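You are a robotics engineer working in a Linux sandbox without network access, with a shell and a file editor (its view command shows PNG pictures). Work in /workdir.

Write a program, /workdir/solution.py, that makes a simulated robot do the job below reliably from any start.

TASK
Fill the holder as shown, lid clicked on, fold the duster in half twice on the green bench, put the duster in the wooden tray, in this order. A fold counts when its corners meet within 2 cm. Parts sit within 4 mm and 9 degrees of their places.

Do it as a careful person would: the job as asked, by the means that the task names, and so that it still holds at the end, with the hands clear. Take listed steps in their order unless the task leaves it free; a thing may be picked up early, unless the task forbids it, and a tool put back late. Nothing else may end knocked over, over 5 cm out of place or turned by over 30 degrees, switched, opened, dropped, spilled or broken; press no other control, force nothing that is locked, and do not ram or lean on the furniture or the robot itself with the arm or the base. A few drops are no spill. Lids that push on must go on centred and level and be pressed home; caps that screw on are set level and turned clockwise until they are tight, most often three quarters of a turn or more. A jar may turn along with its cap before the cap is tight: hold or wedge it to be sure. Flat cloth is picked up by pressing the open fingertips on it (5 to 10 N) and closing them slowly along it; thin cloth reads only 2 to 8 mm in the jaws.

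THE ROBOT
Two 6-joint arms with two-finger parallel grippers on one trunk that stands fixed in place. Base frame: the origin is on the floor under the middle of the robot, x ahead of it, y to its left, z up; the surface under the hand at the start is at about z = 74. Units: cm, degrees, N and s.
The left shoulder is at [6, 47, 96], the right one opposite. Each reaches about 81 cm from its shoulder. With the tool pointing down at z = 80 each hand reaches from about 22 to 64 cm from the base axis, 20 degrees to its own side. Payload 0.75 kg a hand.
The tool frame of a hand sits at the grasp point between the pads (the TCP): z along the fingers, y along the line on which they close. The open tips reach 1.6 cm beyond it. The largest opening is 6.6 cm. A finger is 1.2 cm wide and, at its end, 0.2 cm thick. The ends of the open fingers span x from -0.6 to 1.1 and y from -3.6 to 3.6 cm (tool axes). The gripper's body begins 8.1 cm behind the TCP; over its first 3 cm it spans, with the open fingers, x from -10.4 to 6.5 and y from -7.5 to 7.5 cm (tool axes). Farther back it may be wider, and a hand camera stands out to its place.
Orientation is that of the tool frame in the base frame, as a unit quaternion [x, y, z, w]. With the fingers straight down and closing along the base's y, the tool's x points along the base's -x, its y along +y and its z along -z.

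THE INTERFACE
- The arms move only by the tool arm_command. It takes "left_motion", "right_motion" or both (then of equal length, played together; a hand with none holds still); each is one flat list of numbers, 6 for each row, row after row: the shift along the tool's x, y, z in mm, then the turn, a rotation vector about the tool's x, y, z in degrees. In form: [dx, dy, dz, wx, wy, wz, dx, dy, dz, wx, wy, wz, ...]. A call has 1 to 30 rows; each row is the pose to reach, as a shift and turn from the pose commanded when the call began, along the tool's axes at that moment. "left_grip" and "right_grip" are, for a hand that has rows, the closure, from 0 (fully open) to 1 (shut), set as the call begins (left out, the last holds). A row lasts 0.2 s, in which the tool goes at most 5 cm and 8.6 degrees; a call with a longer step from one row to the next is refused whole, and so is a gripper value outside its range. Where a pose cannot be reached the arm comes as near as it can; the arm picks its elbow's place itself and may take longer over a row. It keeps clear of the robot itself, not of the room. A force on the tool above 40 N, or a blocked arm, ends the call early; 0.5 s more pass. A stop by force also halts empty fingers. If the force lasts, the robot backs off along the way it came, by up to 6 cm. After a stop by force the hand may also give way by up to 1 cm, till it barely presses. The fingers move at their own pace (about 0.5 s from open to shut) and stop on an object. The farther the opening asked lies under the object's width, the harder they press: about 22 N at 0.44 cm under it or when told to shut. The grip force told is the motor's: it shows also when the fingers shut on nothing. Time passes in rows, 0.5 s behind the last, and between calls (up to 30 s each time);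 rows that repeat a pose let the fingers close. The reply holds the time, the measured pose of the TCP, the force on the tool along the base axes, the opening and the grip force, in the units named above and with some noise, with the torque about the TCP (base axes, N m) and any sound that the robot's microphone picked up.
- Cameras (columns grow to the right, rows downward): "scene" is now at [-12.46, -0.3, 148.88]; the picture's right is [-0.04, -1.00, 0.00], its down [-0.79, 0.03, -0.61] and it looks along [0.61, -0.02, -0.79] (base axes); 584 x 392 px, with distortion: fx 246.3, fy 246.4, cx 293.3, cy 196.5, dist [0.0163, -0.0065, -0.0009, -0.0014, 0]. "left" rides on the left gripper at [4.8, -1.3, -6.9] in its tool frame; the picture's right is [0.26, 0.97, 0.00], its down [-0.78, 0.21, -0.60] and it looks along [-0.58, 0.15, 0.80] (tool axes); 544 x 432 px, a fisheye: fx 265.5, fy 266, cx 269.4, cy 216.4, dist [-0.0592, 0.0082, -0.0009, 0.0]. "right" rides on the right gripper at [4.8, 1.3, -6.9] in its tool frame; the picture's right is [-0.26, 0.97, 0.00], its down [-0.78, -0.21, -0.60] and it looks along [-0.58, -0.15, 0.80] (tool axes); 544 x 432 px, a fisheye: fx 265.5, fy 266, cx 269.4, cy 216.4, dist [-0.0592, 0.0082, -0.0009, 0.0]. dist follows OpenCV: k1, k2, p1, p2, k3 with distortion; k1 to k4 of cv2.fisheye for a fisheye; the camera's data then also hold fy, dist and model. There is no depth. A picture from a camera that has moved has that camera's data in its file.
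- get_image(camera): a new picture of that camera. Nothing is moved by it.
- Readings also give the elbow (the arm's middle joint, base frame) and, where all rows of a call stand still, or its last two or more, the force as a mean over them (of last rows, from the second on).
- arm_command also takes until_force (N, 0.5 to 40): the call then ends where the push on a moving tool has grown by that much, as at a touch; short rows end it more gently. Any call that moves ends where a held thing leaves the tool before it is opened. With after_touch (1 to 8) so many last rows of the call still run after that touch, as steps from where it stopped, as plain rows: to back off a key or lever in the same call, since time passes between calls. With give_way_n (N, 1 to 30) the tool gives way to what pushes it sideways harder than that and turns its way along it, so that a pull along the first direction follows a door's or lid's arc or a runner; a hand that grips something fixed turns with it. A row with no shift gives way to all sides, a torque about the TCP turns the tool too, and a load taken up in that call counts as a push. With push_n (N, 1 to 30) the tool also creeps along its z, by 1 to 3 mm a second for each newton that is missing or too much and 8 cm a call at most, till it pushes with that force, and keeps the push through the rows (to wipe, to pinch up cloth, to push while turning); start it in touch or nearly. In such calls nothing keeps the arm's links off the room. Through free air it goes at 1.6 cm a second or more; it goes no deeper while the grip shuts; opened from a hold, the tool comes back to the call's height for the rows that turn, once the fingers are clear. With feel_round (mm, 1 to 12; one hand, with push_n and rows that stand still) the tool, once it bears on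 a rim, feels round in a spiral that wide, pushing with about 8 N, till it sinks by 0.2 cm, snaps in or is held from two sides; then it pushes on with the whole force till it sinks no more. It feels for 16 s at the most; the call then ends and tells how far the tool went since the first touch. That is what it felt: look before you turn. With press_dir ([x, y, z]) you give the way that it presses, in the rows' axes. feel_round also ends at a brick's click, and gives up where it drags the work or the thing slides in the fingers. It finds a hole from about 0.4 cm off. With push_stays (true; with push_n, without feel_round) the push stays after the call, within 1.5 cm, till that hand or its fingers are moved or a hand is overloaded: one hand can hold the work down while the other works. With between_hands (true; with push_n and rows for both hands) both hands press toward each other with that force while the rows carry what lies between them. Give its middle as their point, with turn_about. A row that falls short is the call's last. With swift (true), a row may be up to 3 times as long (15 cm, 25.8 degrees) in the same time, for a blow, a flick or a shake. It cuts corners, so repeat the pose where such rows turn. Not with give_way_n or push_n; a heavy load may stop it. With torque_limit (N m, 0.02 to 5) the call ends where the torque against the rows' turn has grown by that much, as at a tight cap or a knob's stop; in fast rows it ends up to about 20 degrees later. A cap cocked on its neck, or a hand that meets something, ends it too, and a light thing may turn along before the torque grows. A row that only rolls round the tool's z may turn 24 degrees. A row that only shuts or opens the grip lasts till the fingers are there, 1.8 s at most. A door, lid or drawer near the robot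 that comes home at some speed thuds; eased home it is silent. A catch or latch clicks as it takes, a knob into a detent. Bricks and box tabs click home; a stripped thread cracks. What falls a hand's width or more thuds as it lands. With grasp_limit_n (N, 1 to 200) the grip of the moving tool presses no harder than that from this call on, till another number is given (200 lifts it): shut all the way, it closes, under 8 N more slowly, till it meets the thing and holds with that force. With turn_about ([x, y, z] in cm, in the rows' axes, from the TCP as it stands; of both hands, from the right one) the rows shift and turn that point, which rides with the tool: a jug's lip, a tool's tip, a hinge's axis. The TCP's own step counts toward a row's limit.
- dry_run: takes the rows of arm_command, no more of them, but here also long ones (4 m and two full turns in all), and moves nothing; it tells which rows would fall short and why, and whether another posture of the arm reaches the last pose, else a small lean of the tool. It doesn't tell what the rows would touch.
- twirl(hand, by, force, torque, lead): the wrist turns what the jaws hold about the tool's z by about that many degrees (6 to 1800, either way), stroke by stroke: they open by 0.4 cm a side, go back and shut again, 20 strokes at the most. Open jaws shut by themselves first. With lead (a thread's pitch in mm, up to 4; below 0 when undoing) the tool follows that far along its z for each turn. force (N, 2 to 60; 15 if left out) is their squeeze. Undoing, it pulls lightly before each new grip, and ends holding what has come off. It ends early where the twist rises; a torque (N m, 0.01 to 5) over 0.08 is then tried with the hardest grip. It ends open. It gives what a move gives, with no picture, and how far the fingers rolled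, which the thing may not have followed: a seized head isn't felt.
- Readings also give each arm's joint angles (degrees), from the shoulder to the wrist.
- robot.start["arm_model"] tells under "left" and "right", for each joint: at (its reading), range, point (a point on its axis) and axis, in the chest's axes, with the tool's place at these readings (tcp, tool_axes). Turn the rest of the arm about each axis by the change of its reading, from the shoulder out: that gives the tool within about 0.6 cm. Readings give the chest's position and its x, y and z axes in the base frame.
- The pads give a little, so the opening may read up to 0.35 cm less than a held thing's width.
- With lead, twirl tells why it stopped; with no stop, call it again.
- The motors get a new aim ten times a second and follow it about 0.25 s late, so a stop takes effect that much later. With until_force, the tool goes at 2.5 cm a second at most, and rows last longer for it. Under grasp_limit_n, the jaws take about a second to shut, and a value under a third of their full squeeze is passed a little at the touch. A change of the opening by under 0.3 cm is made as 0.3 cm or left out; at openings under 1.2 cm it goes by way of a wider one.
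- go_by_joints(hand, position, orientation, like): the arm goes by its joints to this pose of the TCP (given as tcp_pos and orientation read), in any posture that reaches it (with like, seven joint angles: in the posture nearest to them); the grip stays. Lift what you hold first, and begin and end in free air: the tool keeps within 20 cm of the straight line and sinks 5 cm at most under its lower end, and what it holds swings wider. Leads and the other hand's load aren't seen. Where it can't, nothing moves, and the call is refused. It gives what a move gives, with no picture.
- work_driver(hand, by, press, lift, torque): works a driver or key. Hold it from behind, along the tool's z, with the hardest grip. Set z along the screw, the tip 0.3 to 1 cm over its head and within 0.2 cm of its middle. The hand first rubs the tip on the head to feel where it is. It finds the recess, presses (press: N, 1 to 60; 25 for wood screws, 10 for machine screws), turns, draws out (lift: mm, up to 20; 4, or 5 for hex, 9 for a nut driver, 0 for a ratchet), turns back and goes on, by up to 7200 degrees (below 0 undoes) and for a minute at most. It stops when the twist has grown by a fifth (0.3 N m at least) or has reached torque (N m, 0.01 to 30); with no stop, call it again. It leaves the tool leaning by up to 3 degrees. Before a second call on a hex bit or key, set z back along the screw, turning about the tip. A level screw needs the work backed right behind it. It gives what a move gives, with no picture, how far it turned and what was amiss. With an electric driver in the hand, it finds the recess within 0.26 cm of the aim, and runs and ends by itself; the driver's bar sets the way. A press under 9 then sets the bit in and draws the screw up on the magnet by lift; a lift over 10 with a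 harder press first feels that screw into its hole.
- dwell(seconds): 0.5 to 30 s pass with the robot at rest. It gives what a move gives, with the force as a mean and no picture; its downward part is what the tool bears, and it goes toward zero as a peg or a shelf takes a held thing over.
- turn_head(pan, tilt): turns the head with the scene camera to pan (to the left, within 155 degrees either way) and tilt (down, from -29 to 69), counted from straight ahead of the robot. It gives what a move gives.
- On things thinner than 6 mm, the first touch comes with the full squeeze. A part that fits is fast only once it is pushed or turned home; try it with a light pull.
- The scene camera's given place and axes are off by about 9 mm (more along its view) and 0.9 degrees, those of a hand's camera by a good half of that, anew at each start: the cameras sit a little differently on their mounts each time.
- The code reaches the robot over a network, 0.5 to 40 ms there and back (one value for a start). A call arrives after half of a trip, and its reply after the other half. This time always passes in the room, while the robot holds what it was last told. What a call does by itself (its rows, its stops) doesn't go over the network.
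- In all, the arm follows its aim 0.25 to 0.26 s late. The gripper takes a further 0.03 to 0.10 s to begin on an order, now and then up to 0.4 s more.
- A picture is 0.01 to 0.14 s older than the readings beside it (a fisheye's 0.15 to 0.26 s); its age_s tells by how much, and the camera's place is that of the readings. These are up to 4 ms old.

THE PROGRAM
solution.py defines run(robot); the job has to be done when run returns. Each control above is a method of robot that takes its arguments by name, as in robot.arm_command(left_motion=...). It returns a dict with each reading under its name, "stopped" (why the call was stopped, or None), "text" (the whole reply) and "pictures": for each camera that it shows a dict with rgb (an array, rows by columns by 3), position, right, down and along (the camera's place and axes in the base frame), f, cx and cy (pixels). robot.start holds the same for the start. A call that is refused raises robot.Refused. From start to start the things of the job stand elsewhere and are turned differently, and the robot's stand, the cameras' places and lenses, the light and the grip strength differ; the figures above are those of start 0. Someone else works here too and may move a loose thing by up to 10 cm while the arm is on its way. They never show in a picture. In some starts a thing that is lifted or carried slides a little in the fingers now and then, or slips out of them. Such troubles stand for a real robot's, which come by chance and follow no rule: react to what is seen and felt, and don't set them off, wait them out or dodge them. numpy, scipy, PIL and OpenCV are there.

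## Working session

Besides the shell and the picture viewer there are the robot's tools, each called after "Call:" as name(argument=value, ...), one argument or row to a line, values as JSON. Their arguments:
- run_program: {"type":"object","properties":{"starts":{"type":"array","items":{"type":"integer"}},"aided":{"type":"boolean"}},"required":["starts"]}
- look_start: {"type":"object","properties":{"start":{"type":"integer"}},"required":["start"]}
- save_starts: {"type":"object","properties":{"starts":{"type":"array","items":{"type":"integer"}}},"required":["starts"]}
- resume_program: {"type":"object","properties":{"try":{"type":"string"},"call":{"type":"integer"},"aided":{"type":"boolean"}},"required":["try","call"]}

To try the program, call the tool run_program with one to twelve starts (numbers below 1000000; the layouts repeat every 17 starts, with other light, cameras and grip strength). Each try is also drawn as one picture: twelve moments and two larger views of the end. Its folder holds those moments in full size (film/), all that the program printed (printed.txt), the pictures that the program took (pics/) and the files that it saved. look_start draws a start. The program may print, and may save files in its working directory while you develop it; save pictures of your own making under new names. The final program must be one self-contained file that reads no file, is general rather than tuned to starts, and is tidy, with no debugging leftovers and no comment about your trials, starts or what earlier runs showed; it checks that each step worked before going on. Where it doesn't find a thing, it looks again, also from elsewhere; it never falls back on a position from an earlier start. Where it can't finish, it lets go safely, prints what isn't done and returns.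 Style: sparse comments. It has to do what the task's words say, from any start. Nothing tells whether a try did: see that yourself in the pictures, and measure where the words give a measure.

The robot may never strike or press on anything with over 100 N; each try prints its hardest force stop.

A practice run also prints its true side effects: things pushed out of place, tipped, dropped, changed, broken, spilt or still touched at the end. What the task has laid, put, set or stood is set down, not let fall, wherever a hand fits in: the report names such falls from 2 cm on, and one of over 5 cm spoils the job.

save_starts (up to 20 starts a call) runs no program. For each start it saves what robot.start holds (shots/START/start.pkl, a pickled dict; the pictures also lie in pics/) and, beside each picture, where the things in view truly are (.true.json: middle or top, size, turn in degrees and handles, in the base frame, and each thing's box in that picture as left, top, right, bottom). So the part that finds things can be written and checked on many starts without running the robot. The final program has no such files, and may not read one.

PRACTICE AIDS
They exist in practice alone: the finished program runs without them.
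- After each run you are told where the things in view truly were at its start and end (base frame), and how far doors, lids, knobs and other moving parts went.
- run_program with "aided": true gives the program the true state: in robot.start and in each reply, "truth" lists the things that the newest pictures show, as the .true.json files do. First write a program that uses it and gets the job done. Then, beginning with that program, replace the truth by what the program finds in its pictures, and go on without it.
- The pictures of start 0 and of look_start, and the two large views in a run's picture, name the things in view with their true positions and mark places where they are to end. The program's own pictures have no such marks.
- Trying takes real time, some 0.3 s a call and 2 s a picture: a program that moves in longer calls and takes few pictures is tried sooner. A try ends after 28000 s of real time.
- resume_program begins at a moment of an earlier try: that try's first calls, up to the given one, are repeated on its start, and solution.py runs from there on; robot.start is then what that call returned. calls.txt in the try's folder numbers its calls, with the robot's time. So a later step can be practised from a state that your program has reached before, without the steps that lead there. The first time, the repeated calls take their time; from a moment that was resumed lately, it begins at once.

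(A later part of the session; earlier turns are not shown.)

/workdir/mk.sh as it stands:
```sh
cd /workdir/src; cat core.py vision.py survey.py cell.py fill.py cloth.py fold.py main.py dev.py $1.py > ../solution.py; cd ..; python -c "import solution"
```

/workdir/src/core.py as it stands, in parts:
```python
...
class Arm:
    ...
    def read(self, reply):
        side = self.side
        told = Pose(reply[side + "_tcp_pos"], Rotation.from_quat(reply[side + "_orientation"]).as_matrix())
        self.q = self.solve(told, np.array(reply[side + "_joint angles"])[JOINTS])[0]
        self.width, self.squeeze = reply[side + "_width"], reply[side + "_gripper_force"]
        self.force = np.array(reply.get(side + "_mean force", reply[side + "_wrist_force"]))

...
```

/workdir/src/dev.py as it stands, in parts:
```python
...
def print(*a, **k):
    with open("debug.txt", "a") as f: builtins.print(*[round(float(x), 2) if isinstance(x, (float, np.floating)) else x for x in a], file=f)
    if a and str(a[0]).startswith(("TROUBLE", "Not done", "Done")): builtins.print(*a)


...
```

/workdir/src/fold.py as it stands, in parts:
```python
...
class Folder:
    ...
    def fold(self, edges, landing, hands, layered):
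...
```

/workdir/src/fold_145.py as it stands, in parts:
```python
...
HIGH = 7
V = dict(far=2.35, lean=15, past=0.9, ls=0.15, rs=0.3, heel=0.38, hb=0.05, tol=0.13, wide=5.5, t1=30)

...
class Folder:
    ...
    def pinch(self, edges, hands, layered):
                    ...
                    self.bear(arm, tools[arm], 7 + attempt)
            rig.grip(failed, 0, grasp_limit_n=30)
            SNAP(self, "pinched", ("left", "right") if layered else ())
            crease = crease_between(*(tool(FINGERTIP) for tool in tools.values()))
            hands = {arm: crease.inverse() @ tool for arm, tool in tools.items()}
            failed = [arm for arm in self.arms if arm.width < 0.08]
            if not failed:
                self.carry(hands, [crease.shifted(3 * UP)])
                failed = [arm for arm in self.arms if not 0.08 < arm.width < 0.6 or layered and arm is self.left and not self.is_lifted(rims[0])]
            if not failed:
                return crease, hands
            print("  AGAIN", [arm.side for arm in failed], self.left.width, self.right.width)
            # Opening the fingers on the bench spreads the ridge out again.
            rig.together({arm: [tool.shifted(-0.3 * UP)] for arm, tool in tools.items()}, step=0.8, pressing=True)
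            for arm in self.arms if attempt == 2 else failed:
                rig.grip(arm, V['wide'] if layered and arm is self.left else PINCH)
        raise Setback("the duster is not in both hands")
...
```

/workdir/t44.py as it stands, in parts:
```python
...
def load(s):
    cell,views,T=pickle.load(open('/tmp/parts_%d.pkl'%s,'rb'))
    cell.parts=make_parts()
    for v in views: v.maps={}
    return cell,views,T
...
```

View /workdir/pics/a.png

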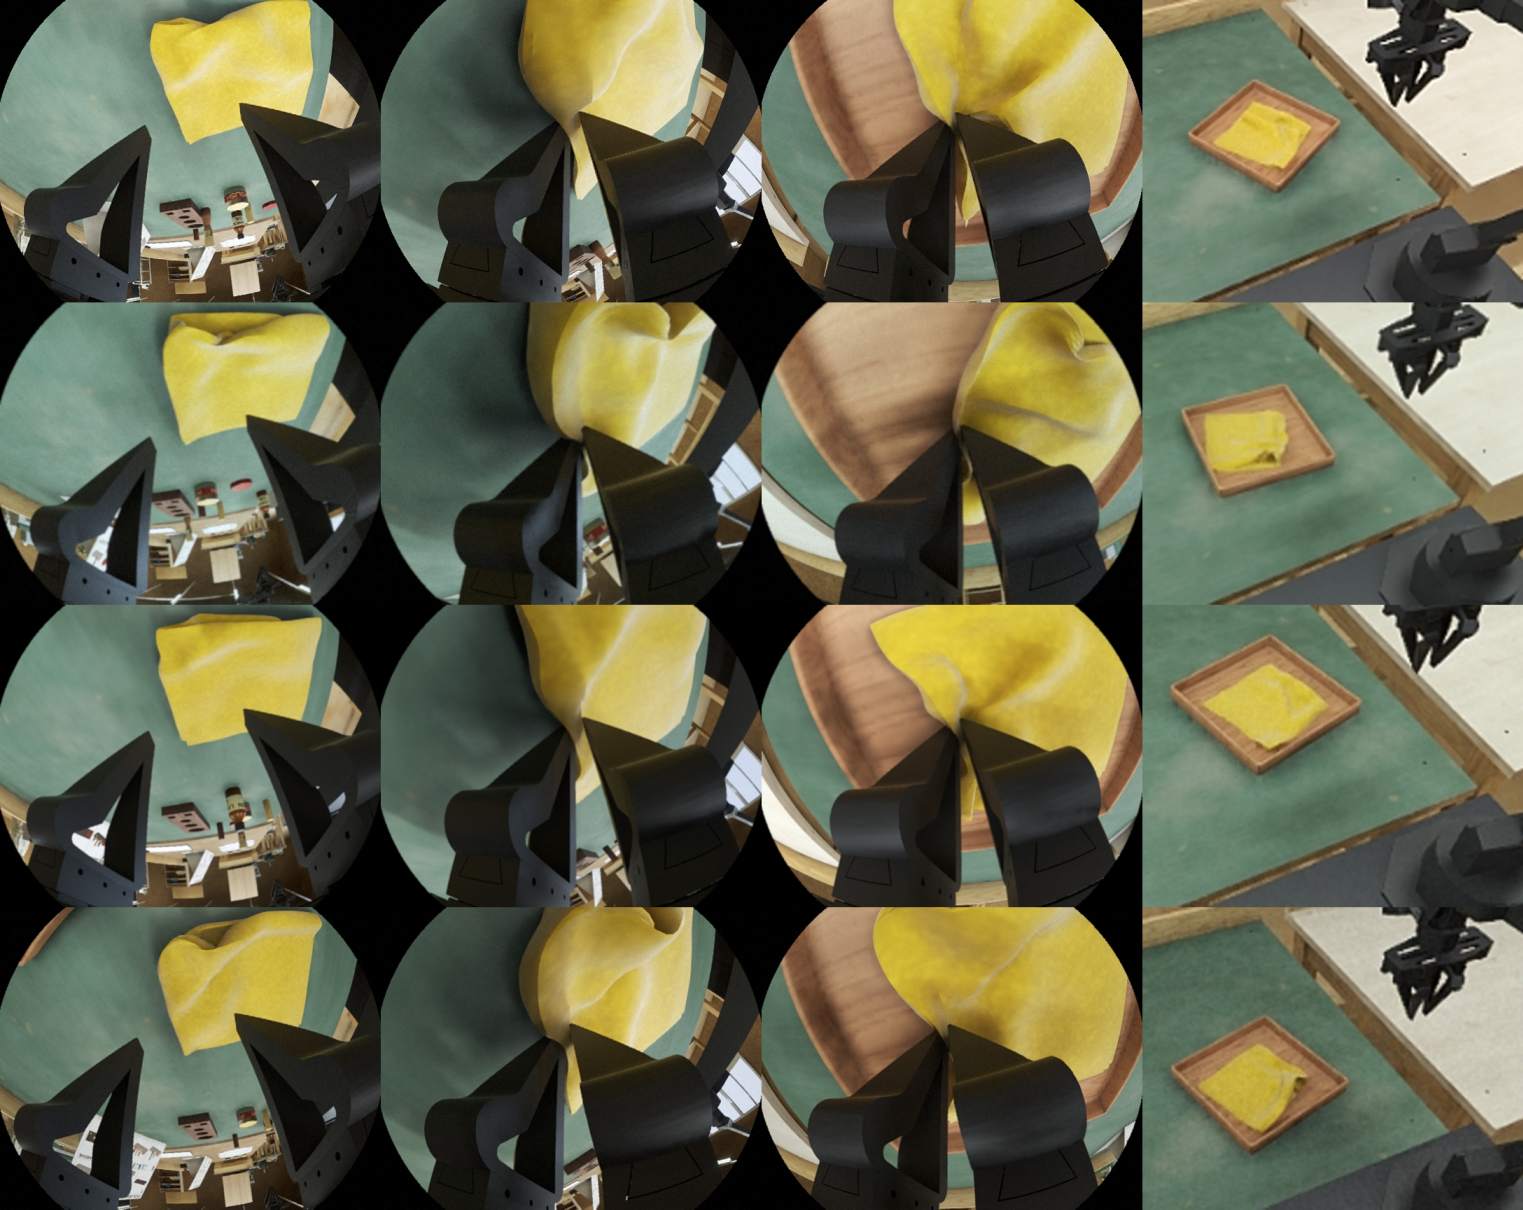

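```bash
cd /workdir && cp src/fold_145.py src/fold.py && python - <<'E'
s=open('src/fold.py').read()
s=s.replace("V = dict(far=2.35, lean=15, past=0.9, ls=0.15, rs=0.3, heel=0.38, hb=0.05, tol=0.13, wide=5.5, t1=30)","V = dict(far=2.35, lean=15, past=0.9, ls=0.15, rs=0.35, heel=0.45, hb=0.07, tol=0.16, wide=5.5, t1=30)")
s=s.replace("if not 0.08 < arm.width < 0.6 or layered","if not 0.08 < arm.width < 0.95 or layered")
open('src/fold.py','w').write(s)
E
cat src/t_all.py; sh mk.sh t_all; cat src/fill.py
```

```text
def run(robot):
    spy = Spy(robot); t0 = time.time()
    try:
        cell = Cell(spy)
        views = prepare(cell)
        try: Filler(cell).fill(views)
        except Trouble as e: print("TROUBLE", e)
        cell.park(cell.rig.left)
        dump_state(cell, 'filled.pkl'); print('time', time.time() - t0)
        f = Folder(cell)
        f.fold_twice()
        dump_state(cell, 'f2.pkl')
        f.stow()
    except Trouble as e:
        print("TROUBLE", e)
    finally:
        print('time', time.time() - t0)
        spy.save()


# ---------------------------------------------------------------- filling the holder

FLOOR = 1.0
LID_SEAT = 3.2
CONTACT = np.array([0.3, 0.0, TIP - 0.4])
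# The opening that a grip on each part reads, and how high above its foot it can be gripped, best first.
GRIPS = {"tin": (5.1, [3.1, 1.4]), "lid": (5.6, [0.8, 0.4]), "bottle": (3.5, [4.8, 3.0, 1.2]), "brush": (2.15, [7.3, 3.6]),
         "pale stick": (1.5, [5.4, 3.1, 0.8]), "dark stick": (1.5, [5.4, 3.1, 0.8])}
LEANS = [0] + [sign * angle for angle in (12, 22, 30, 38, 45, 52, 60) for sign in (1, -1)]
ROLLS = [sign * angle for angle in (90, 70, 110, 55, 125, 45, 135) for sign in (1, -1)]
OVERVIEW = [(-8, 0, 26, 0, -20), (-10, 12, 22, -20, -10), (-20, 0, 20, 0, 0), (-10, -12, 22, 20, -10)]
FURTHER_OUT = [(-20, -18, 18, 0, -10), (-14, -24, 22, 60, -10), (-8, 18, 18, 30, -10), (-2, 18, 22, 30, 15)]


def opening(part, releasing=False):
    return min(OPEN, GRIPS[part.name][0] + (0.7 if releasing and part.symmetry else 1.8))


def grasp(part, pose, grip):
    """The tool's pose for a grip, given in the part's frame, on the part at pose."""
    return (pose @ grip).shifted(max(0.0, 1.05 - part.radius) * is_lying(pose) * UP)


def backed_off(part, tool, share=1.0):
    """The tool drawn back from its grip till it is clear of the part."""
    return tool.shifted(-share * (part.height - GRIPS[part.name][1][0] + 2.5) * tool.R[:, 2])


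def holding(part, pose, rise):
    """The tool pose that holds the part at rise above pose."""
    return pose.shifted(rise * UP) @ part.held.inverse()


class Filler:
    def __init__(self, cell):
        self.cell, self.rig, self.arm = cell, cell.rig, cell.rig.left
        self.tin, self.lid = cell.parts[:2]
        self.loose = list(cell.parts)
        self.views, self.placed, self.carrying, self.taken = [], None, False, self.tin

    def seat(self, part, holder, entering=False):
        """The part's place; a stick enters tipped a little, which keeps the fingers off the brush."""
        if part is self.lid:
            return holder @ self.cell.holder.pose.inverse() @ self.tin.pose.shifted(LID_SEAT * UP)
        x, y, _ = Holder.sockets[part.name]
        return holder @ Pose([x, y, FLOOR], turn([3.0 if entering and part.symmetry else 0, 0, 0]))

    # ------------------------------------------------------------ planning

    @cache
    def best_grip(self, part, pose, width, level, lean, liked):
        """The room left and the tool in the part's frame, for the best grip at pose with this level and lean."""
        points, choices = hand_points(width), [(-9, -9, None)]
        beneath = self.tin if part is self.lid and self.tin not in self.loose and pose.p[2] > BENCH + 3 else None
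        for axes in (downward(yaw, lean) for yaw in range(0, 360, 90 if part.symmetry else 10)):
            grip = Pose(level * UP - axes @ CONTACT, axes)
            tool = grasp(part, pose, grip)
            clear = backed_off(part, tool)
            if abs(tool.R[2, 1]) > (0.25 if part.symmetry else 0.09) or tool.R[2, 2] > -0.3:
                continue
            if all(self.arm.posture(step, easy=True) is not None for step in (tool, tool.shifted(4 * UP), clear.at_height(HEADROOM))):
                way = [tool, tool.shifted(3.5 * UP)] + line(tool, clear, 1.3) + line(clear, clear.at_height(HEADROOM), 2.0)
                room = min(self.cell.clearance(way, points, part, beneath), 4 * (tool(points)[:, 2].min() - BENCH) + 0.3)
                choices.append((min(room, 1.2) - abs(wrap(heading(tool.R[:, 1]) - 90 - liked)) / 300, room, grip))
        return max(choices, key=lambda choice: choice[0])[1:]

    def plan(self, part, start, goal):
        """The grip and the part's spin at the goal, leaning no more than need be."""
        levels = GRIPS[part.name][1]
        best, choice = 0.1, None
        for lean, level in itertools.product(ROLLS, levels) if is_lying(goal) else itertools.product(LEANS, levels[:1]):
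            room, taking = self.best_grip(part, start, opening(part), level, lean, 40)
            if room > best:
                spare, leaving = self.best_grip(part, goal, opening(part, True), level, lean, heading(self.cell.holder.pose.R[:, 1]))
                if min(room, spare + 0.4) > best:
                    best, choice = min(room, spare + 0.4), (taking, Pose(R=leaving.R @ taking.R.T))
                    print("  plan", level, lean, spare, room, heading(-(start.R @ taking.R)[:, 0]), heading(-leaving.R[:, 0]))
            if best > 0.55:
                break
        return choice

    def free_spots(self, part):
        """Places on the bare bench, well inside the arm's reach, the roomiest first."""
        spots = lattice((26, 60), self.cell.holder.pose.p[1] + np.array([-20, 23]), [BENCH], 2.0)
        spots = spots[np.abs(np.linalg.norm((spots - self.arm.shoulder)[:, :2], axis=1) - 43) < 9]
        around = spots[:, None] + 5 * ring(12)[0]
        green = np.max([sample(view.likeness("green"), view.project(around)) for view in self.views], 0).mean(1)
        room = np.min([body.depth_outside(body.pose.inverse()(spots + UP)) for body in self.cell.bodies(part)], 0)
        merit = np.minimum(room, 14) - 30 * (1 - green)
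        for _ in range(3):
            if merit.max() > 3:
                spot = spots[merit.argmax()]
                merit[np.linalg.norm(spots - spot, axis=1) < 8] = 0
                yield spot

    def staging(self, part, seat=None):
        """A pose on the bench that the part can be brought to, and on to its seat from, and the plan to bring it there."""
        spots = list(self.free_spots(part))
        goals = [Pose(spot) for spot in spots]
        if is_lying(part.pose):
            # A lid on its back is stood on its edge, past the tipping point.
            tilt = 70 if part is self.lid else 90
            goals += [lying(part, spot, heading(self.arm.shoulder - spot) + yaw, tilt) for yaw in (0, 45, -45, 90, -90) for spot in spots]
        for goal in goals:
            plan = self.plan(part, part.pose, goal)
            onward = [Pose(spot) for spot in spots] if is_lying(goal) else [seat]
            if plan and (not seat or part is self.lid and is_lying(goal) or any(self.plan(part, goal, pose) for pose in onward)):
                return goal, plan

    # ------------------------------------------------------------ seeing

    def find_parts(self, views):
        """Finds the loose parts in the views, and in more from further out if one is in doubt."""
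        for stations in ([], FURTHER_OUT):
            self.views, self.placed, sure = views + self.overview(stations), None, True
            for view in self.views:
                view.discount(self.cell.holder)
            for part in self.loose:
                part.pose = None
            for part in self.loose:
                if part is self.loose[0] and self.sits(part, self.views):
                    self.placed = part
                if part.pose is None:
                    sure &= self.cell.locate(part, self.views)
                if part is self.lid and part.pose and shows_rim(part, self.views):
                    self.placed, part.pose = None, part.pose @ lying(part, 0, 0, 180)
            if sure:
                return

    def overview(self, stations=OVERVIEW):
        if self.arm.width < OPEN - 0.3:
            self.rig.grip(self.arm, OPEN)
        return [self.cell.vantage(self.arm, self.cell.holder.pose.p + row[:3], *row[3:]) for row in stations]

    def holder_in(self, view):
        """Where the holder is as this view has it."""
        cell, known = self.cell, self.cell.holder.pose
        fit = Fit(cell.holder, [view], known, [0.3] * 6, (6, 4, 2.5, 2), cell.bodies(cell.holder, cell.leaflet),
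                  known.inverse()(view.pose.p))
        return fit.pose if fit.support > 0.5 else known

    def measure(self, part):
        """Takes a picture, and from it how the part lies in the fingers if that has changed."""
        view = self.cell.look(self.arm)
        known, grip = view.tool @ part.held, part.held.inverse()(CONTACT)
        support = Fit(part, [view], known, [1e-3] * 6, (2,)).support
        if support < 0.75 * part.support:
            spread = [0.3] * 3 + [5] * 3
            fit = best_fit(Fit(part, [view], known, spread, reaches, pivot=grip) for reaches in ((8, 5, 3, 2, 2), (4, 3, 2, 2)))
            print("    refit", support, fit.support, fit.expected)
            if fit.support > max(support + 0.15, 0.5) or part.support > 1:
                part.held, part.support = view.tool.inverse() @ fit.pose, fit.support
        part.pose = view.tool @ part.held
        print("  measure %.2f" % support, "held", part.held.p, (part.pose.R[:2, 2] * 57.3), DEV(self, part))
        return view

    def sits(self, part, views):
        """Whether the views show the part in its place; where they show it at its socket, that is taken as its pose."""
        cell = self.cell
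        seat = self.seat(part, self.holder_in(views[0]) if len(views) == 1 else cell.holder.pose)
        spread = [0.3, 0.3, 0.5, 3, 3, 4 if part.symmetry else 0.01]
        others = cell.bodies(part, cell.leaflet)
        fit = best_fit(Fit(part, views, seat, spread, reaches, others) for reaches in ((8, 5, 3, 2, 2), (3, 2, 2)))
        score = appearance(part, fit.pose.R, fit.pose.p[None], views, [other for other in others if other in cell.parts[2:]])[0][0]
        miss = fit.pose.p - seat.p
        print("  seated", part.name, fit.support, score, miss, fit.pose.R[:2, 2] * 57.3, DEV(self, part))
        if fit.support < 0.55 or score < -0.3:
            return False
        home = np.abs(miss).max() < 0.6 and fit.pose.R[2, 2] > 0.99
        part.pose = self.seat(part, cell.holder.pose).shifted(np.clip(miss, -0.12, 0.12) * (1, 1, 0)) if home else fit.pose
        return home

    # ------------------------------------------------------------ handling

    def check_hold(self, part, reply=None):
        part.last_seen = (self.arm.pose @ part.held).p
        if abs(self.arm.width - GRIPS[part.name][0]) > 0.35 or reply and reply["stopped"]:
            raise Setback(f"the {part.name} is not held as it should be")

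    def let_go(self, part):
        arm, self.carrying = self.arm, False
        self.rig.grip(arm, max(opening(part, True), min(arm.width + 0.7, OPEN)))
        for goal in (backed_off(part, arm.pose), arm.pose.shifted(6 * UP + 2 * unit(arm.shoulder - arm.pose.p))):
            if arm.posture(goal, arm.q) is not None:
                return self.rig.go(arm, goal, step=1.5)

    def pick(self, part, grip, wary):
        cell, arm, rig = self.cell, self.arm, self.rig
        self.taken = part
        rig.grip(arm, opening(part))
        cell.travel(arm, backed_off(part, grasp(part, part.pose, grip)).at_height(HEADROOM))
        for share in (0.85, 0.0, 0.0):
            view = cell.look(arm)
            view.discount(cell.holder)
            others = [other for other in self.loose if other is not part and other.pose]
            part.pose = cell.refine(part, [view], part.pose)[1]
            if part.pose is None or wary and cell.missing(others, view):
                raise Setback("the parts no longer stand where they stood")
            goal = backed_off(part, grasp(part, part.pose, grip), share)
            if rig.go(arm, goal, within=0.15, step=1.5, until_force=12)["stopped"]:
                raise Setback(f"the hand met something on its way to the {part.name}")
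        rig.grip(arm, 0, grasp_limit_n=20)
        part.held, part.support = arm.pose.inverse() @ part.pose, np.inf
        print("  width", arm.width, "held", part.held.p)
        self.check_hold(part)
        self.carrying, rig.heard = True, ""
        self.check_hold(part, rig.go(arm, arm.pose.shifted(1.5 * UP), step=1.0))
        self.measure(part)

    def lower(self, part, pose):
        """Lowers the part toward pose till it touches, and tells how far above it that is."""
        # The lid is only laid on here; it is pressed home with the fingertips.
        rise = 0.2 if part is self.lid and pose.p[2] > BENCH + 3 else -0.4
        self.rig.go(self.arm, holding(part, pose, rise), step=0.15, until_force=6)
        self.check_hold(part)
        return (self.arm.pose @ part.held).p[2] - pose.p[2]

    def set_down(self, part, pose):
        self.check_hold(part, self.cell.carry(self.arm, holding(part, pose, 2.0), part))
        self.measure(part)
        self.check_hold(part, self.rig.go(self.arm, holding(part, pose, 1.0), within=0.2))
        self.lower(part, pose)
        self.let_go(part)

    def free_hand(self, part):
        """Sets down what the hand still holds, on the bare bench if there is a way to it, and draws back."""
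        arm = self.arm
        if self.carrying and arm.width > 0.5:
            held = arm.pose @ part.held
            for spot in self.free_spots(part):
                with suppress(Setback):
                    return self.set_down(part, held.shifted(spot - held.p + (held.p[2] - held(part.solid())[:, 2].min()) * UP))
            with suppress(NoWay):
                self.rig.go(arm, arm.pose.at_height(BENCH + TIP), step=0.5, until_force=6)
        self.let_go(part)

    def insert(self, part, spin):
        cell, arm, rig = self.cell, self.arm, self.rig
        depth = self.tin.height - LID_SEAT if part is self.lid else Holder.height - FLOOR

        def see_seat():
            return self.seat(part, self.holder_in(self.measure(part)), True) @ spin

        self.check_hold(part, cell.carry(arm, holding(part, self.seat(part, cell.holder.pose, True) @ spin, depth + 2.0), part))
        for attempt in range(4):
            seat = see_seat()
            for tries in range(8):
                self.check_hold(part, rig.go(arm, holding(part, seat, depth + 0.45)))
                seat = see_seat()
                miss = part.pose.p - seat.p
                print("    off", miss)
                if np.hypot(*miss[:2]) < 0.1 + 0.015 * tries and miss[2] < depth + 0.75:
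                    break
            if self.lower(part, seat) > 0.45:
                rig.push(arm, 6, 5, feel_round=4)
                print("  felt", (arm.pose @ part.held).p - seat.p, arm.force)
            if see_seat().p[2] + 0.45 > part.pose.p[2]:
                return self.let_go(part)
            rig.go(arm, arm.pose.shifted(1.2 * UP))
        raise Setback(f"the {part.name} does not go in")

    def press_lid(self):
        """Presses on the lid's middle with the shut fingers till it clicks."""
        arm, rig = self.arm, self.rig
        grip = (self.plan(self.lid, self.lid.pose, self.lid.pose) or [None])[0] if arm.pose.p[2] > HEADROOM else None
        R = self.lid.pose.R @ grip.R if grip else arm.pose.R
        touch = Pose(self.lid.pose.p + self.lid.height * UP - R @ (CONTACT[0], 0, TIP), R)
        if grip:
            self.cell.travel(arm, touch.shifted(3.0 * UP))
        rig.grip(arm, 0)
        rig.go(arm, touch.shifted(1.2 * UP), within=0.2)
        rig.go(arm, touch.shifted(-0.6 * UP), step=0.15, until_force=6)
        for force in (14, 22, 30):
            clicked = "snap" in rig.heard
            rig.push(arm, force, 10)
            print("  pushed", force, arm.force, arm.pose.p - touch.p, DEV(self, self.lid))
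            if clicked:
                break
        rig.go(arm, touch.shifted(3.0 * UP), step=1.0)
        if "snap" not in rig.heard:
            raise Setback("the lid has not clicked on")

    def rearrange(self, part, seat, wary):
        """Sets the part down where it can be taken better, or else clears away one that stands in the hand's way."""
        middle = part.pose(part.height / 2 * UP)
        near = [other for other in self.loose if other.pose and np.linalg.norm(other.pose.p - middle) < 15]
        for other in sorted(near, key=lambda other: (other is not part, np.linalg.norm(other.pose.p - middle))):
            staged = self.staging(other, seat if other is part else None)
            if staged:
                goal, (grip, spin) = staged
                print("  staging", other.name, goal.p, goal.R[:, 2])
                self.pick(other, grip, wary)
                return self.set_down(other, goal @ spin)

    def bring(self, part, wary):
        if part.pose is None:
            raise Setback(f"the {part.name} is not to be seen")
        seat = self.seat(part, self.cell.holder.pose, True)
        plan = None if is_lying(part.pose) else self.plan(part, part.pose, seat)
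        if not plan:
            self.rearrange(part, seat, wary)
            raise Setback(f"the {part.name} is not placed so that the hand can take it")
        self.pick(part, plan[0], wary)
        self.insert(part, plan[1])
        if not self.sits(part, [self.cell.look(self.arm)]):
            raise Setback(f"the {part.name} is not in its place")

    def install(self, part):
        for setbacks in range(10):
            print(part.name, "#", self.cell.robot.n)
            try:
                # A lid that lies on the tin but won't click is laid on anew at every other try.
                if self.placed is not part or part is self.lid and setbacks and not setbacks % 2:
                    self.bring(part, not setbacks)
                return self.press_lid() if part is self.lid else None
            except Setback as setback:
                print("  SETBACK", setback, "#", self.cell.robot.n, self.arm.width)
                self.free_hand(self.taken)
                if setbacks == 9:
                    raise
                part.pose = None
                self.find_parts(self.overview())

    def strays(self, views):
        """The parts that have left their sockets again."""
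        for part in self.cell.parts[1:]:
            seat = part.pose
            if not self.sits(part, views):
                if self.cell.locate(part, views) and (is_lying(part.pose) or part.pose.p[2] < BENCH + 0.5):
                    yield part
                else:
                    part.pose = seat

    def fill(self, views):
        for _ in range(2):
            self.find_parts(views)
            while self.loose:
                self.install(self.loose[0])
                self.loose.pop(0)
            views = self.overview()
            self.loose = list(self.strays(views))
            if not self.loose:
                return
        raise Trouble(f"the {self.loose[0].name} does not stay in its place")
```

Call:
run_program(
  starts=[64,65,66,67,68,69,70,71],
)

```text
start 64: the program ran to its end; ended at 582 s after 307 calls; force stops 0; side effects: none; picture: runs/148_start64/film.png
truly, at the start (base frame, cm): polish tin middle [45.0, 33.1, 76.1], turned -153.0 degrees; lemon oil bottle middle [44.9, 61.2, 78.7], turned 135.0 degrees; round wax brush middle [48.6, 40.9, 79.6], turned -35.0 degrees; pale filler stick middle [49.1, 54.9, 77.1], turned -142.0 degrees; dark filler stick middle [36.3, 27.8, 77.1], turned -67.0 degrees; red lid middle [33.7, 49.2, 74.6], turned 39.0 degrees; duster middle [43.5, 4.9, 74.0], its own corners [[26.9, 23.7, 74.1], [25.1, -10.6, 74.1], [59.2, -13.1, 74.1], [61.0, 21.2, 74.1]], 100% lying open; green bench top [65.0, 7.0, 74.0], turned -90.0 degrees; wooden tray top [48.5, -33.5, 74.5], turned -78.0 degrees; wooden tray middle [48.5, -33.5, 75.5], turned -78.0 degrees
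truly, at the end (base frame, cm): polish tin middle [55.1, 48.6, 77.1], turned -103.0 degrees; lemon oil bottle middle [55.1, 41.9, 79.7], turned 145.0 degrees; round wax brush middle [55.1, 36.3, 80.6], turned 14.0 degrees; pale filler stick middle [53.0, 31.6, 78.1], turned -90.0 degrees; dark filler stick middle [57.2, 31.6, 78.1], turned 0.0 degrees; red lid middle [55.1, 48.6, 78.8], turned 89.0 degrees; duster middle [47.4, -33.1, 74.9], its own corners [[53.6, -23.2, 74.6], [52.2, -23.2, 74.9], [53.1, -23.1, 74.8], [52.6, -23.1, 74.7]], 26% lying open; green bench top [65.0, 7.0, 74.0], turned -90.0 degrees; wooden tray top [48.5, -33.5, 74.5], turned -78.0 degrees; wooden tray middle [48.5, -33.5, 75.5], turned -78.0 degrees

start 65: the program ran to its end; ended at 830 s after 426 calls; force stops 0; side effects: none; picture: runs/148_start65/film.png
truly, at the start (base frame, cm): polish tin middle [42.9, 17.9, 76.1], turned -173.0 degrees; lemon oil bottle middle [39.8, 43.7, 78.7], turned 147.0 degrees; round wax brush middle [44.9, 34.7, 79.6], turned -68.0 degrees; pale filler stick middle [45.1, 24.0, 77.1], turned -115.0 degrees; dark filler stick middle [28.2, 32.2, 77.1], turned -125.0 degrees; red lid middle [37.4, 34.0, 74.6], turned -174.0 degrees; duster middle [47.0, -3.1, 74.0], its own corners [[29.7, 14.9, 74.1], [29.4, -19.5, 74.1], [63.5, -20.3, 74.1], [63.8, 14.0, 74.1]], 100% lying open; green bench top [65.0, -3.0, 74.0], turned -90.0 degrees; wooden tray top [44.2, -36.3, 74.5], turned -78.0 degrees; wooden tray middle [44.2, -36.3, 75.5], turned -78.0 degrees
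truly, at the end (base frame, cm): polish tin middle [54.9, 38.6, 77.1], turned -117.0 degrees; lemon oil bottle middle [55.1, 31.7, 79.7], turned -164.0 degrees; round wax brush middle [55.1, 26.4, 80.6], turned -19.0 degrees; pale filler stick middle [52.9, 21.6, 78.1], turned -90.0 degrees; dark filler stick middle [57.2, 21.6, 78.1], turned -90.0 degrees; red lid middle [54.9, 38.6, 78.8], turned -70.0 degrees; duster middle [43.0, -37.0, 74.8], its own corners [[48.2, -26.2, 74.6], [46.8, -26.7, 74.9], [46.7, -26.3, 74.7], [47.1, -26.2, 74.7]], 28% lying open; green bench top [65.0, -3.0, 74.0], turned -90.0 degrees; wooden tray top [44.2, -36.3, 74.5], turned -78.0 degrees; wooden tray middle [44.2, -36.3, 75.5], turned -78.0 degrees

start 66: the program ran to its end; ended at 724 s after 372 calls; force stops 0; side effects: none; picture: runs/148_start66/film.png
truly, at the start (base frame, cm): polish tin middle [50.6, 19.8, 76.1], turned -44.0 degrees; lemon oil bottle middle [49.5, 37.3, 78.7], turned -25.0 degrees; round wax brush middle [45.6, 43.9, 79.6], turned 40.0 degrees; pale filler stick middle [42.1, 25.2, 77.1], turned -129.0 degrees; dark filler stick middle [47.6, 12.2, 77.1], turned -66.0 degrees; red lid middle [37.2, 17.6, 74.6], turned 103.0 degrees; duster middle [49.2, -9.6, 74.1], its own corners [[32.3, 8.8, 74.1], [31.1, -25.4, 74.1], [64.6, -26.2, 76.4], [66.3, 7.0, 74.1]], 100% lying open; green bench top [70.0, -8.0, 74.0], turned -90.0 degrees; wooden tray top [56.8, -42.1, 74.5], turned -72.0 degrees
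truly, at the end (base frame, cm): polish tin middle [60.1, 33.6, 77.1], turned 7.0 degrees; lemon oil bottle middle [59.9, 26.8, 79.7], turned -14.0 degrees; round wax brush middle [60.0, 21.4, 80.6], turned 40.0 degrees; pale filler stick middle [57.9, 16.6, 78.1], turned -180.0 degrees; dark filler stick middle [62.2, 16.6, 78.1], turned -90.0 degrees; red lid middle [60.1, 33.6, 78.8], turned 154.0 degrees; duster middle [38.3, -5.1, 74.2], its own corners [[30.1, 12.7, 74.2], [30.3, -21.6, 74.2], [30.4, -22.4, 74.1], [30.3, 11.9, 74.1]], 54% lying open; green bench top [70.0, -8.0, 74.0], turned -90.0 degrees; wooden tray top [56.8, -42.1, 74.5], turned -72.0 degrees; wooden tray middle [56.8, -42.1, 75.5], turned -72.0 degrees
TROUBLE the duster can't be picked up

start 67: the program ran to its end; ended at 614 s after 335 calls; force stops 0; side effects: none; picture: runs/148_start67/film.png
truly, at the start (base frame, cm): polish tin middle [29.5, 44.4, 76.1], turned -161.0 degrees; lemon oil bottle middle [31.5, 35.6, 78.7], turned 123.0 degrees; round wax brush middle [39.4, 25.9, 79.6], turned -45.0 degrees; pale filler stick middle [62.4, 42.0, 77.1], turned -164.0 degrees; dark filler stick middle [51.9, 11.2, 77.1], turned -22.0 degrees; red lid middle [40.8, 16.4, 74.6], turned -148.0 degrees; duster middle [47.0, -8.1, 74.0], its own corners [[29.6, 9.9, 74.1], [29.4, -24.5, 74.1], [63.6, -25.3, 74.1], [63.7, 9.0, 74.1]], 100% lying open; green bench top [65.0, -8.0, 74.0], turned -90.0 degrees; wooden tray top [50.7, -43.2, 74.5], turned -99.0 degrees
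truly, at the end (base frame, cm): polish tin middle [55.1, 33.7, 77.1], turned -111.0 degrees; lemon oil bottle middle [55.1, 26.9, 79.7], turned 173.0 degrees; round wax brush middle [55.1, 21.4, 80.6], turned 5.0 degrees; pale filler stick middle [53.0, 16.6, 78.1], turned -90.0 degrees; dark filler stick middle [57.2, 16.6, 78.1], turned 0.0 degrees; red lid middle [55.1, 33.7, 78.8], turned -98.0 degrees; duster middle [51.4, -42.7, 75.3], its own corners [[60.7, -36.2, 74.6], [59.2, -36.0, 74.9], [59.4, -34.8, 74.8], [59.3, -34.9, 74.7]], 26% lying open; green bench top [65.0, -8.0, 74.0], turned -90.0 degrees; wooden tray top [50.7, -43.2, 74.5], turned -99.0 degrees; wooden tray middle [50.7, -43.2, 75.5], turned -99.0 degrees

start 68: the program ran to its end; ended at 647 s after 345 calls; force stops 0; side effects: none; picture: runs/148_start68/film.png
truly, at the start (base frame, cm): polish tin middle [42.6, 28.0, 76.1], turned -127.0 degrees; lemon oil bottle middle [49.0, 45.1, 78.7], turned 162.0 degrees; round wax brush middle [49.6, 22.2, 79.6], turned -173.0 degrees; pale filler stick middle [43.6, 42.2, 77.1], turned 76.0 degrees; dark filler stick middle [29.1, 27.3, 77.1], turned -91.0 degrees; red lid middle [39.0, 18.1, 74.6], turned 103.0 degrees; duster middle [49.1, -3.7, 74.0], its own corners [[31.6, 14.1, 74.1], [31.6, -20.2, 74.1], [65.7, -20.9, 74.1], [65.8, 13.4, 74.1]], 100% lying open; green bench top [65.0, -3.0, 74.0], turned -90.0 degrees; wooden tray top [45.5, -36.4, 74.5], turned -105.0 degrees; leaflet middle [80.7, 25.6, 87.3], turned -107.0 degrees
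truly, at the end (base frame, cm): polish tin middle [55.1, 38.6, 77.1], turned -75.0 degrees; lemon oil bottle middle [54.9, 31.9, 79.7], turned -148.0 degrees; round wax brush middle [55.1, 26.4, 80.6], turned -123.0 degrees; pale filler stick middle [52.8, 21.6, 78.1], turned 90.0 degrees; dark filler stick middle [57.1, 21.6, 78.1], turned 0.0 degrees; red lid middle [55.2, 38.6, 78.9], turned 145.0 degrees; duster middle [36.3, -9.0, 74.7], its own corners [[37.5, 1.3, 74.1], [24.8, -1.6, 75.5], [21.8, -3.0, 73.6], [37.3, 0.5, 74.2]], 37% lying open; green bench top [65.0, -3.0, 74.0], turned -90.0 degrees; wooden tray top [45.5, -36.4, 74.5], turned -105.0 degrees; wooden tray middle [45.5, -36.4, 75.5], turned -105.0 degrees
TROUBLE the duster lies rumpled

start 69: the program ran to its end; ended at 601 s after 330 calls; force stops 0; side effects: none; picture: runs/148_start69/film.png
truly, at the start (base frame, cm): polish tin middle [43.2, 41.5, 76.1], turned 173.0 degrees; lemon oil bottle middle [53.6, 24.0, 78.7], turned 21.0 degrees; round wax brush middle [43.6, 18.5, 79.6], turned 106.0 degrees; pale filler stick middle [43.3, 31.1, 77.1], turned -120.0 degrees; dark filler stick middle [36.4, 28.2, 77.1], turned -25.0 degrees; red lid middle [35.8, 20.1, 74.6], turned -146.0 degrees; duster middle [55.4, -4.8, 74.0], its own corners [[37.5, 12.7, 74.1], [38.3, -21.7, 74.1], [72.4, -21.5, 74.1], [71.6, 12.8, 74.1]], 100% lying open; green bench top [70.0, -8.0, 74.0], turned -90.0 degrees; wooden tray top [57.9, -45.8, 74.5], turned -88.0 degrees
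truly, at the end (base frame, cm): polish tin middle [59.9, 33.7, 77.1], turned -137.0 degrees; lemon oil bottle middle [60.1, 26.7, 79.7], turned 70.0 degrees; round wax brush middle [60.1, 21.3, 80.6], turned 105.0 degrees; pale filler stick middle [58.0, 16.6, 78.1], turned -180.0 degrees; dark filler stick middle [62.1, 16.7, 78.1], turned -90.0 degrees; red lid middle [59.9, 33.7, 79.0], turned -86.0 degrees; duster middle [58.2, -46.5, 75.0], its own corners [[63.2, -38.3, 74.6], [66.9, -37.8, 74.7], [66.9, -37.0, 74.6], [63.7, -37.9, 74.6]], 28% lying open; green bench top [70.0, -8.0, 74.0], turned -90.0 degrees; wooden tray top [57.9, -45.8, 74.5], turned -88.0 degrees; wooden tray middle [57.9, -45.8, 75.5], turned -88.0 degrees

start 70: the program ran to its end; ended at 956 s after 485 calls; force stops 0; side effects: none; picture: runs/148_start70/film.png
truly, at the start (base frame, cm): polish tin middle [53.2, 21.0, 76.1], turned 99.0 degrees; lemon oil bottle middle [38.3, 22.6, 78.7], turned 89.0 degrees; round wax brush middle [40.6, 45.1, 79.6], turned -74.0 degrees; pale filler stick middle [47.9, 21.5, 77.1], turned 169.0 degrees; dark filler stick middle [48.9, 38.5, 77.1], turned 12.0 degrees; red lid middle [38.0, 31.0, 74.6], turned 60.0 degrees; duster middle [56.7, -9.5, 74.0], its own corners [[38.9, 8.1, 74.1], [39.5, -26.3, 74.1], [73.6, -26.3, 74.1], [73.1, 8.0, 74.1]], 100% lying open; green bench top [70.0, -8.0, 74.0], turned -90.0 degrees; wooden tray top [47.2, -46.2, 74.5], turned -80.0 degrees
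truly, at the end (base frame, cm): polish tin middle [60.1, 33.6, 77.1], turned -171.0 degrees; lemon oil bottle middle [60.1, 26.8, 79.7], turned 138.0 degrees; round wax brush middle [59.9, 21.5, 80.6], turned -74.0 degrees; pale filler stick middle [58.0, 16.6, 78.1], turned -179.0 degrees; dark filler stick middle [62.2, 16.6, 78.1], turned 180.0 degrees; red lid middle [60.1, 33.5, 79.0], turned 109.0 degrees; duster middle [46.3, -46.2, 74.8], its own corners [[52.3, -36.0, 74.6], [50.6, -36.2, 74.9], [50.9, -35.8, 74.8], [51.5, -35.8, 74.7]], 27% lying open; green bench top [70.0, -8.0, 74.0], turned -90.0 degrees; wooden tray top [47.2, -46.2, 74.5], turned -80.0 degrees; wooden tray middle [47.2, -46.2, 75.5], turned -80.0 degrees

start 71: the program ran to its end; ended at 734 s after 397 calls; force stops 0; side effects: none; picture: runs/148_start71/film.png
truly, at the start (base frame, cm): polish tin middle [36.4, 29.0, 76.1], turned -5.0 degrees; lemon oil bottle middle [26.7, 48.6, 78.7], turned 24.0 degrees; round wax brush middle [24.7, 40.5, 79.6], turned -137.0 degrees; pale filler stick middle [30.2, 33.5, 77.1], turned -83.0 degrees; dark filler stick middle [39.6, 57.8, 77.1], turned -53.0 degrees; red lid middle [27.3, 26.4, 74.6], turned 106.0 degrees; duster middle [39.9, 1.3, 74.0], its own corners [[20.8, 17.4, 74.1], [24.0, -16.8, 74.1], [58.1, -14.2, 74.1], [54.8, 20.0, 74.1]], 100% lying open; green bench top [60.0, 2.0, 74.0], turned -90.0 degrees; wooden tray top [47.4, -35.8, 74.5], turned -75.0 degrees
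truly, at the end (base frame, cm): polish tin middle [50.1, 43.5, 77.1], turned 55.0 degrees; lemon oil bottle middle [50.0, 36.8, 79.7], turned 74.0 degrees; round wax brush middle [50.1, 31.4, 80.6], turned -86.0 degrees; pale filler stick middle [47.8, 26.7, 78.1], turned 0.0 degrees; dark filler stick middle [52.2, 26.6, 78.1], turned 0.0 degrees; red lid middle [50.1, 43.5, 79.0], turned 156.0 degrees; duster middle [45.4, -35.0, 74.9], its own corners [[50.5, -24.4, 74.6], [50.3, -25.5, 75.1], [49.3, -24.1, 74.6], [50.7, -25.3, 74.7]], 28% lying open; green bench top [60.0, 2.0, 74.0], turned -90.0 degrees; wooden tray top [47.4, -35.8, 74.5], turned -75.0 degrees; wooden tray middle [47.4, -35.8, 75.5], turned -75.0 degrees
```

```bash
cd /workdir; for s in 64 68 69 70 71; do echo "## $s"; awk '/^lid #/,/^bottle #/' runs/148_start$s/debug.txt | grep -v "refine\|plan\|measure\|off\|carry" | head -14; done; echo; for s in 66 68; do echo "## $s"; awk '/^state filled/,0' runs/148_start$s/debug.txt | head -70; done
```

```text
## 64
lid # 65
  width 5.59 held [0.48 0.02 2.27]
    refit 0.66 0.9 68
  seated lid 0.81 0.75 [ 0.04 -0.11  0.4 ] [ 0.46 -0.72] #95
   #99 "stopped in row 11 (left hand): touch 
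   #100 {'heard': 'snap'} snap
  pushed 14 [-3.55 -0.59 11.9 ] [ 0.09 -0.1   0.18] #100
  pushed 22 [-8.3  -1.29 21.7 ] [ 0.12 -0.11  0.16] #101
bottle # 102
## 68
lid # 76
    review bottle 0.91 0.15
  width 5.59 held [0.33 0.04 2.11]
    refit 0.38 0.86 64
  seated lid 0.87 0.78 [ 0.08 -0.08  0.35] [ 0.05 -0.66] #102
   #106 "stopped in row 12 (left hand): touch 
   #107 {'heard': 'snap'} snap
  pushed 14 [-6.45  1.18 12.56] [ 0.3  -0.01  0.16] #107
  pushed 22 [-11.16   1.99  21.46] [ 0.35 -0.07  0.14] #108
bottle # 109
## 69
lid # 63
    review pale stick 1.0 0.25
  width 5.6 held [0.33 0.03 2.11]
    refit 0.63 0.86 51
   #84 "stopped in row 11 (left hand): touch 
   #86 {'heard': 'snap'} snap
  seated lid 0.86 0.8 [ 0.09 -0.04  0.42] [ 0.06 -0.54] #88
   #92 "stopped in row 11 (left hand): touch 
  pushed 14 [-4.74  1.1  11.49] [ 0.56 -0.1   0.21] #93
bottle # 94
## 70
lid # 102
    review brush 0.6 -0.08
  SETBACK the parts no longer stand where they stood # 110 6.56
  seated lid 0.58 -0.83 [-0.07 -0.12 -0.84] [-0.41  0.07] #120
  rim 0.01
lid # 120
  width 5.64 held [ 0.31 -0.04  2.09]
    refit 0.54 0.87 68
  seated lid 0.8 0.74 [ 0.13 -0.08  0.33] [1.09 1.89] #141
   #145 "stopped in row 11 (left hand): touch 
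   #146 {'heard': 'snap'} snap
  pushed 14 [-7.04  1.92 11.73] [-0.01 -0.01  0.34] #146
  pushed 22 [-11.62   2.77  21.37] [ 0.03 -0.03  0.32] #147
bottle # 148
## 71
lid # 66
    review pale stick 1.0 0.19
    review pale stick 0.96 -0.15
  SETBACK the parts no longer stand where they stood # 77 6.61
  seated lid 0.46 -0.88 [-0.29 -0.01 -0.75] [ 1.27 -0.68] #87
  rim 0.01
lid # 87
  width 5.63 held [ 0.26 -0.06  2.07]
    refit 0.59 0.83 54
   #113 "stopped in row 7 (left hand): touch 
   #114 'stopped in row 5 (left hand): it sank and bears again, or is held from two sides 
  felt [ 0.15 -0.05  0.16] [-3.42 -0.2   4.33]
  seated lid 0.82 0.78 [ 0.08 -0.11  0.37] [ 0.57 -0.7 ] #118
   #121 "stopped in row 12 (left hand): touch 

## 66
state filled.pkl 229
time 366.05
  tray 1.0
231 outline area 1190 ext 35.2 33.1 w 6.6 6.6
plan [0. 0. 0.] [31.6 -5.5 74. ] [(-92, 10), (88, 0)]
  rim [49.95  7.25 73.85] ends 2 -0.29
  rim [ 48.92 -27.01  73.96] ends 2 -0.07
   bear 1 [0.01 0.02 0.36] tilt 0.03 F [ 2.33 -1.53  8.22]
   bear 0 [-0.08 -0.13  0.08] tilt 0.14 F [-0.48 -0.57  8.76]
249 pinched w 0.2 0.25
252 hanging w 0.2 0.23
  tray 1.0
264 outline area 620 ext 17.1 34.0 w 3.27 3.33
plan [0. 0. 0.] [31.4 -8.  74. ] [(2, 15), (2, 0)]
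  SETBACK the duster's edge is not where it should be
  tray 1.0
276 outline area 620 ext 16.9 34.3 w 4.47 4.53
plan [0. 0. 0.] [31.4 -8.  74. ] [(2, 20), (2, 0)]
  SETBACK the duster's edge is not where it should be
  tray 1.0
288 outline area 620 ext 17.1 34.1 w 4.47 4.53
plan [0. 0. 0.] [31.4 -8.  74. ] [(2, 15), (2, 0)]
  SETBACK the duster's edge is not where it should be
  tray 1.0
300 outline area 620 ext 17.1 34.0 w 4.47 4.53
plan [0. 0. 0.] [31.4 -8.  74. ] [(1, 15), (1, 0)]
  SETBACK the duster's edge is not where it should be
  tray 1.0
312 outline area 620 ext 17.0 34.1 w 4.47 4.53
plan [0. 0. 0.] [31.4 -8.  74. ] [(2, 20), (2, 0)]
  SETBACK the duster's edge is not where it should be
  tray 1.0
324 outline area 620 ext 17.0 34.0 w 4.47 4.53
plan [0. 0. 0.] [31.4 -8.  74. ] [(1, 20), (1, 0)]
  SETBACK the duster's edge is not where it should be
  tray 1.0
336 outline area 620 ext 17.0 34.0 w 4.47 4.53
plan [0. 0. 0.] [31.4 -8.  74. ] [(2, 20), (2, 0)]
  SETBACK the duster's edge is not where it should be
  tray 1.0
348 outline area 620 ext 17.1 33.9 w 4.47 4.53
plan [0. 0. 0.] [31.4 -8.  74. ] [(1, 15), (1, 0)]
  SETBACK the duster's edge is not where it should be
  tray 1.0
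360 outline area 620 ext 17.3 33.9 w 4.47 4.53
plan [0. 0. 0.] [31.4 -8.  74. ] [(2, 15), (2, 0)]
  SETBACK the duster's edge is not where it should be
  tray 1.0
372 outline area 620 ext 16.9 34.3 w 4.47 4.53
TROUBLE the duster can't be picked up
time 618.01
## 68
state filled.pkl 248
time 424.9
  tray 1.0
250 outline area 1196 ext 34.6 33.5 w 6.59 6.59
plan [0. 0. 0.] [28.6  -1.75 74.  ] [(-89, 0), (91, 0)]
  rim [48.56 13.47 74.35] ends 2 0.7
  rim [ 48.35 -20.88  74.04] ends 2 0.08
   bear 0 [-0.06  0.06 -0.06] tilt -0.16 F [0.39 0.02 4.6 ]
   bear 0 [-0.13 -0.16  0.26] tilt 0.06 F [-1.23 -1.14  7.41]
266 pinched w 0.21 0.21
269 hanging w 0.21 0.21
  tray 0.89
281 outline area 511 ext 17.7 29.7 w 3.31 3.31
plan [-6.36  6.36  0.  ] [29.8 -8.  74. ] [(-1, 15), (-1, 0)]
   bear 1 [0.09 0.15 0.53] tilt 0.02 F [-0.85  0.48  3.86]
   bear 3 [ 0.03 -0.1   0.68] tilt -0.08 F [1.07 1.94 3.93]
  tray 1.0
305 outline area 517 ext 17.0 28.0 w 4.5 4.5
plan [0. 0. 0.] [29.8 -8.  74. ] [(-1, 20), (-1, 0)]
  rim [27.5   1.02 74.  ] ends 1 0
  rim [44.26 -0.77 74.  ] ends 1 0
  band [-0.21  0.18] [1.52 1.31]
  band [-0.2   0.19] [1.56 1.26]
   bear 3 [-0.03  0.07  0.43] tilt 0.11 F [-0.66  0.34  6.78]
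  heel [-1.3  -0.94] [0.29 0.21] 0.33
   bear 0 [0.08 0.09 0.43] tilt -0.1 F [-1.02  1.51  8.03]
  heel [-1.21 -0.84] [0.39 0.31] 0.33
   bear 0 [ 0.12 -0.08  0.14] tilt 0.04 F [-0.83 -1.22  6.12]
329 pinched w 0.78 0.21
  lifted 0.18 [ 0.05  0.12 -1.35]
333 hanging w 0.23 0.19
  tray 1.0
345 outline area 435 ext 23.8 15.5 w 3.33 3.29
TROUBLE the duster lies rumpled
time 725.87
```

```bash
cd /workdir && python - <<'E'
import pickle,cv2,numpy as np
def get(r,ns):
    L=pickle.load(open('/workdir/runs/%s/log.pkl'%r,'rb'))['log']; o=[]
    for n in ns:
        for c,p in L[n-1][2].get('pictures',{}).items():
            im=p['rgb'][:,:,::-1]
            if c=='scene': im=cv2.resize(im[80:296,130:402],None,fx=2,fy=2,interpolation=2)
            im=im.copy(); cv2.putText(im,f'{r} {n} {c}',(3,14),0,.5,(255,255,0),1); o.append(im)
    return o
o=get('148_start66',range(264,274))[:3]+get('148_start68',range(250,282))
print(len(o))
o=o[:9]
while len(o)%3:o.append(o[0]*0)
cv2.imwrite('/workdir/pics/a.png',cv2.resize(np.vstack([np.hstack(o[i:i+3]) for i in range(0,len(o),3)]),None,fx=.9,fy=.9,interpolation=3))
E
grep -h -o "red lid middle \[[^]]*\]" runs/12[79]_*/*.txt 2>/dev/null | head -3; ls runs/148_start66; for s in 69 70; do grep -o "lid.*" runs/148_start$s/printed.txt | head -3; done
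```

```text
8
calls.txt
debug.txt
filled.pkl
film
film.png
log.pkl
pics
printed.txt
solution.py
```

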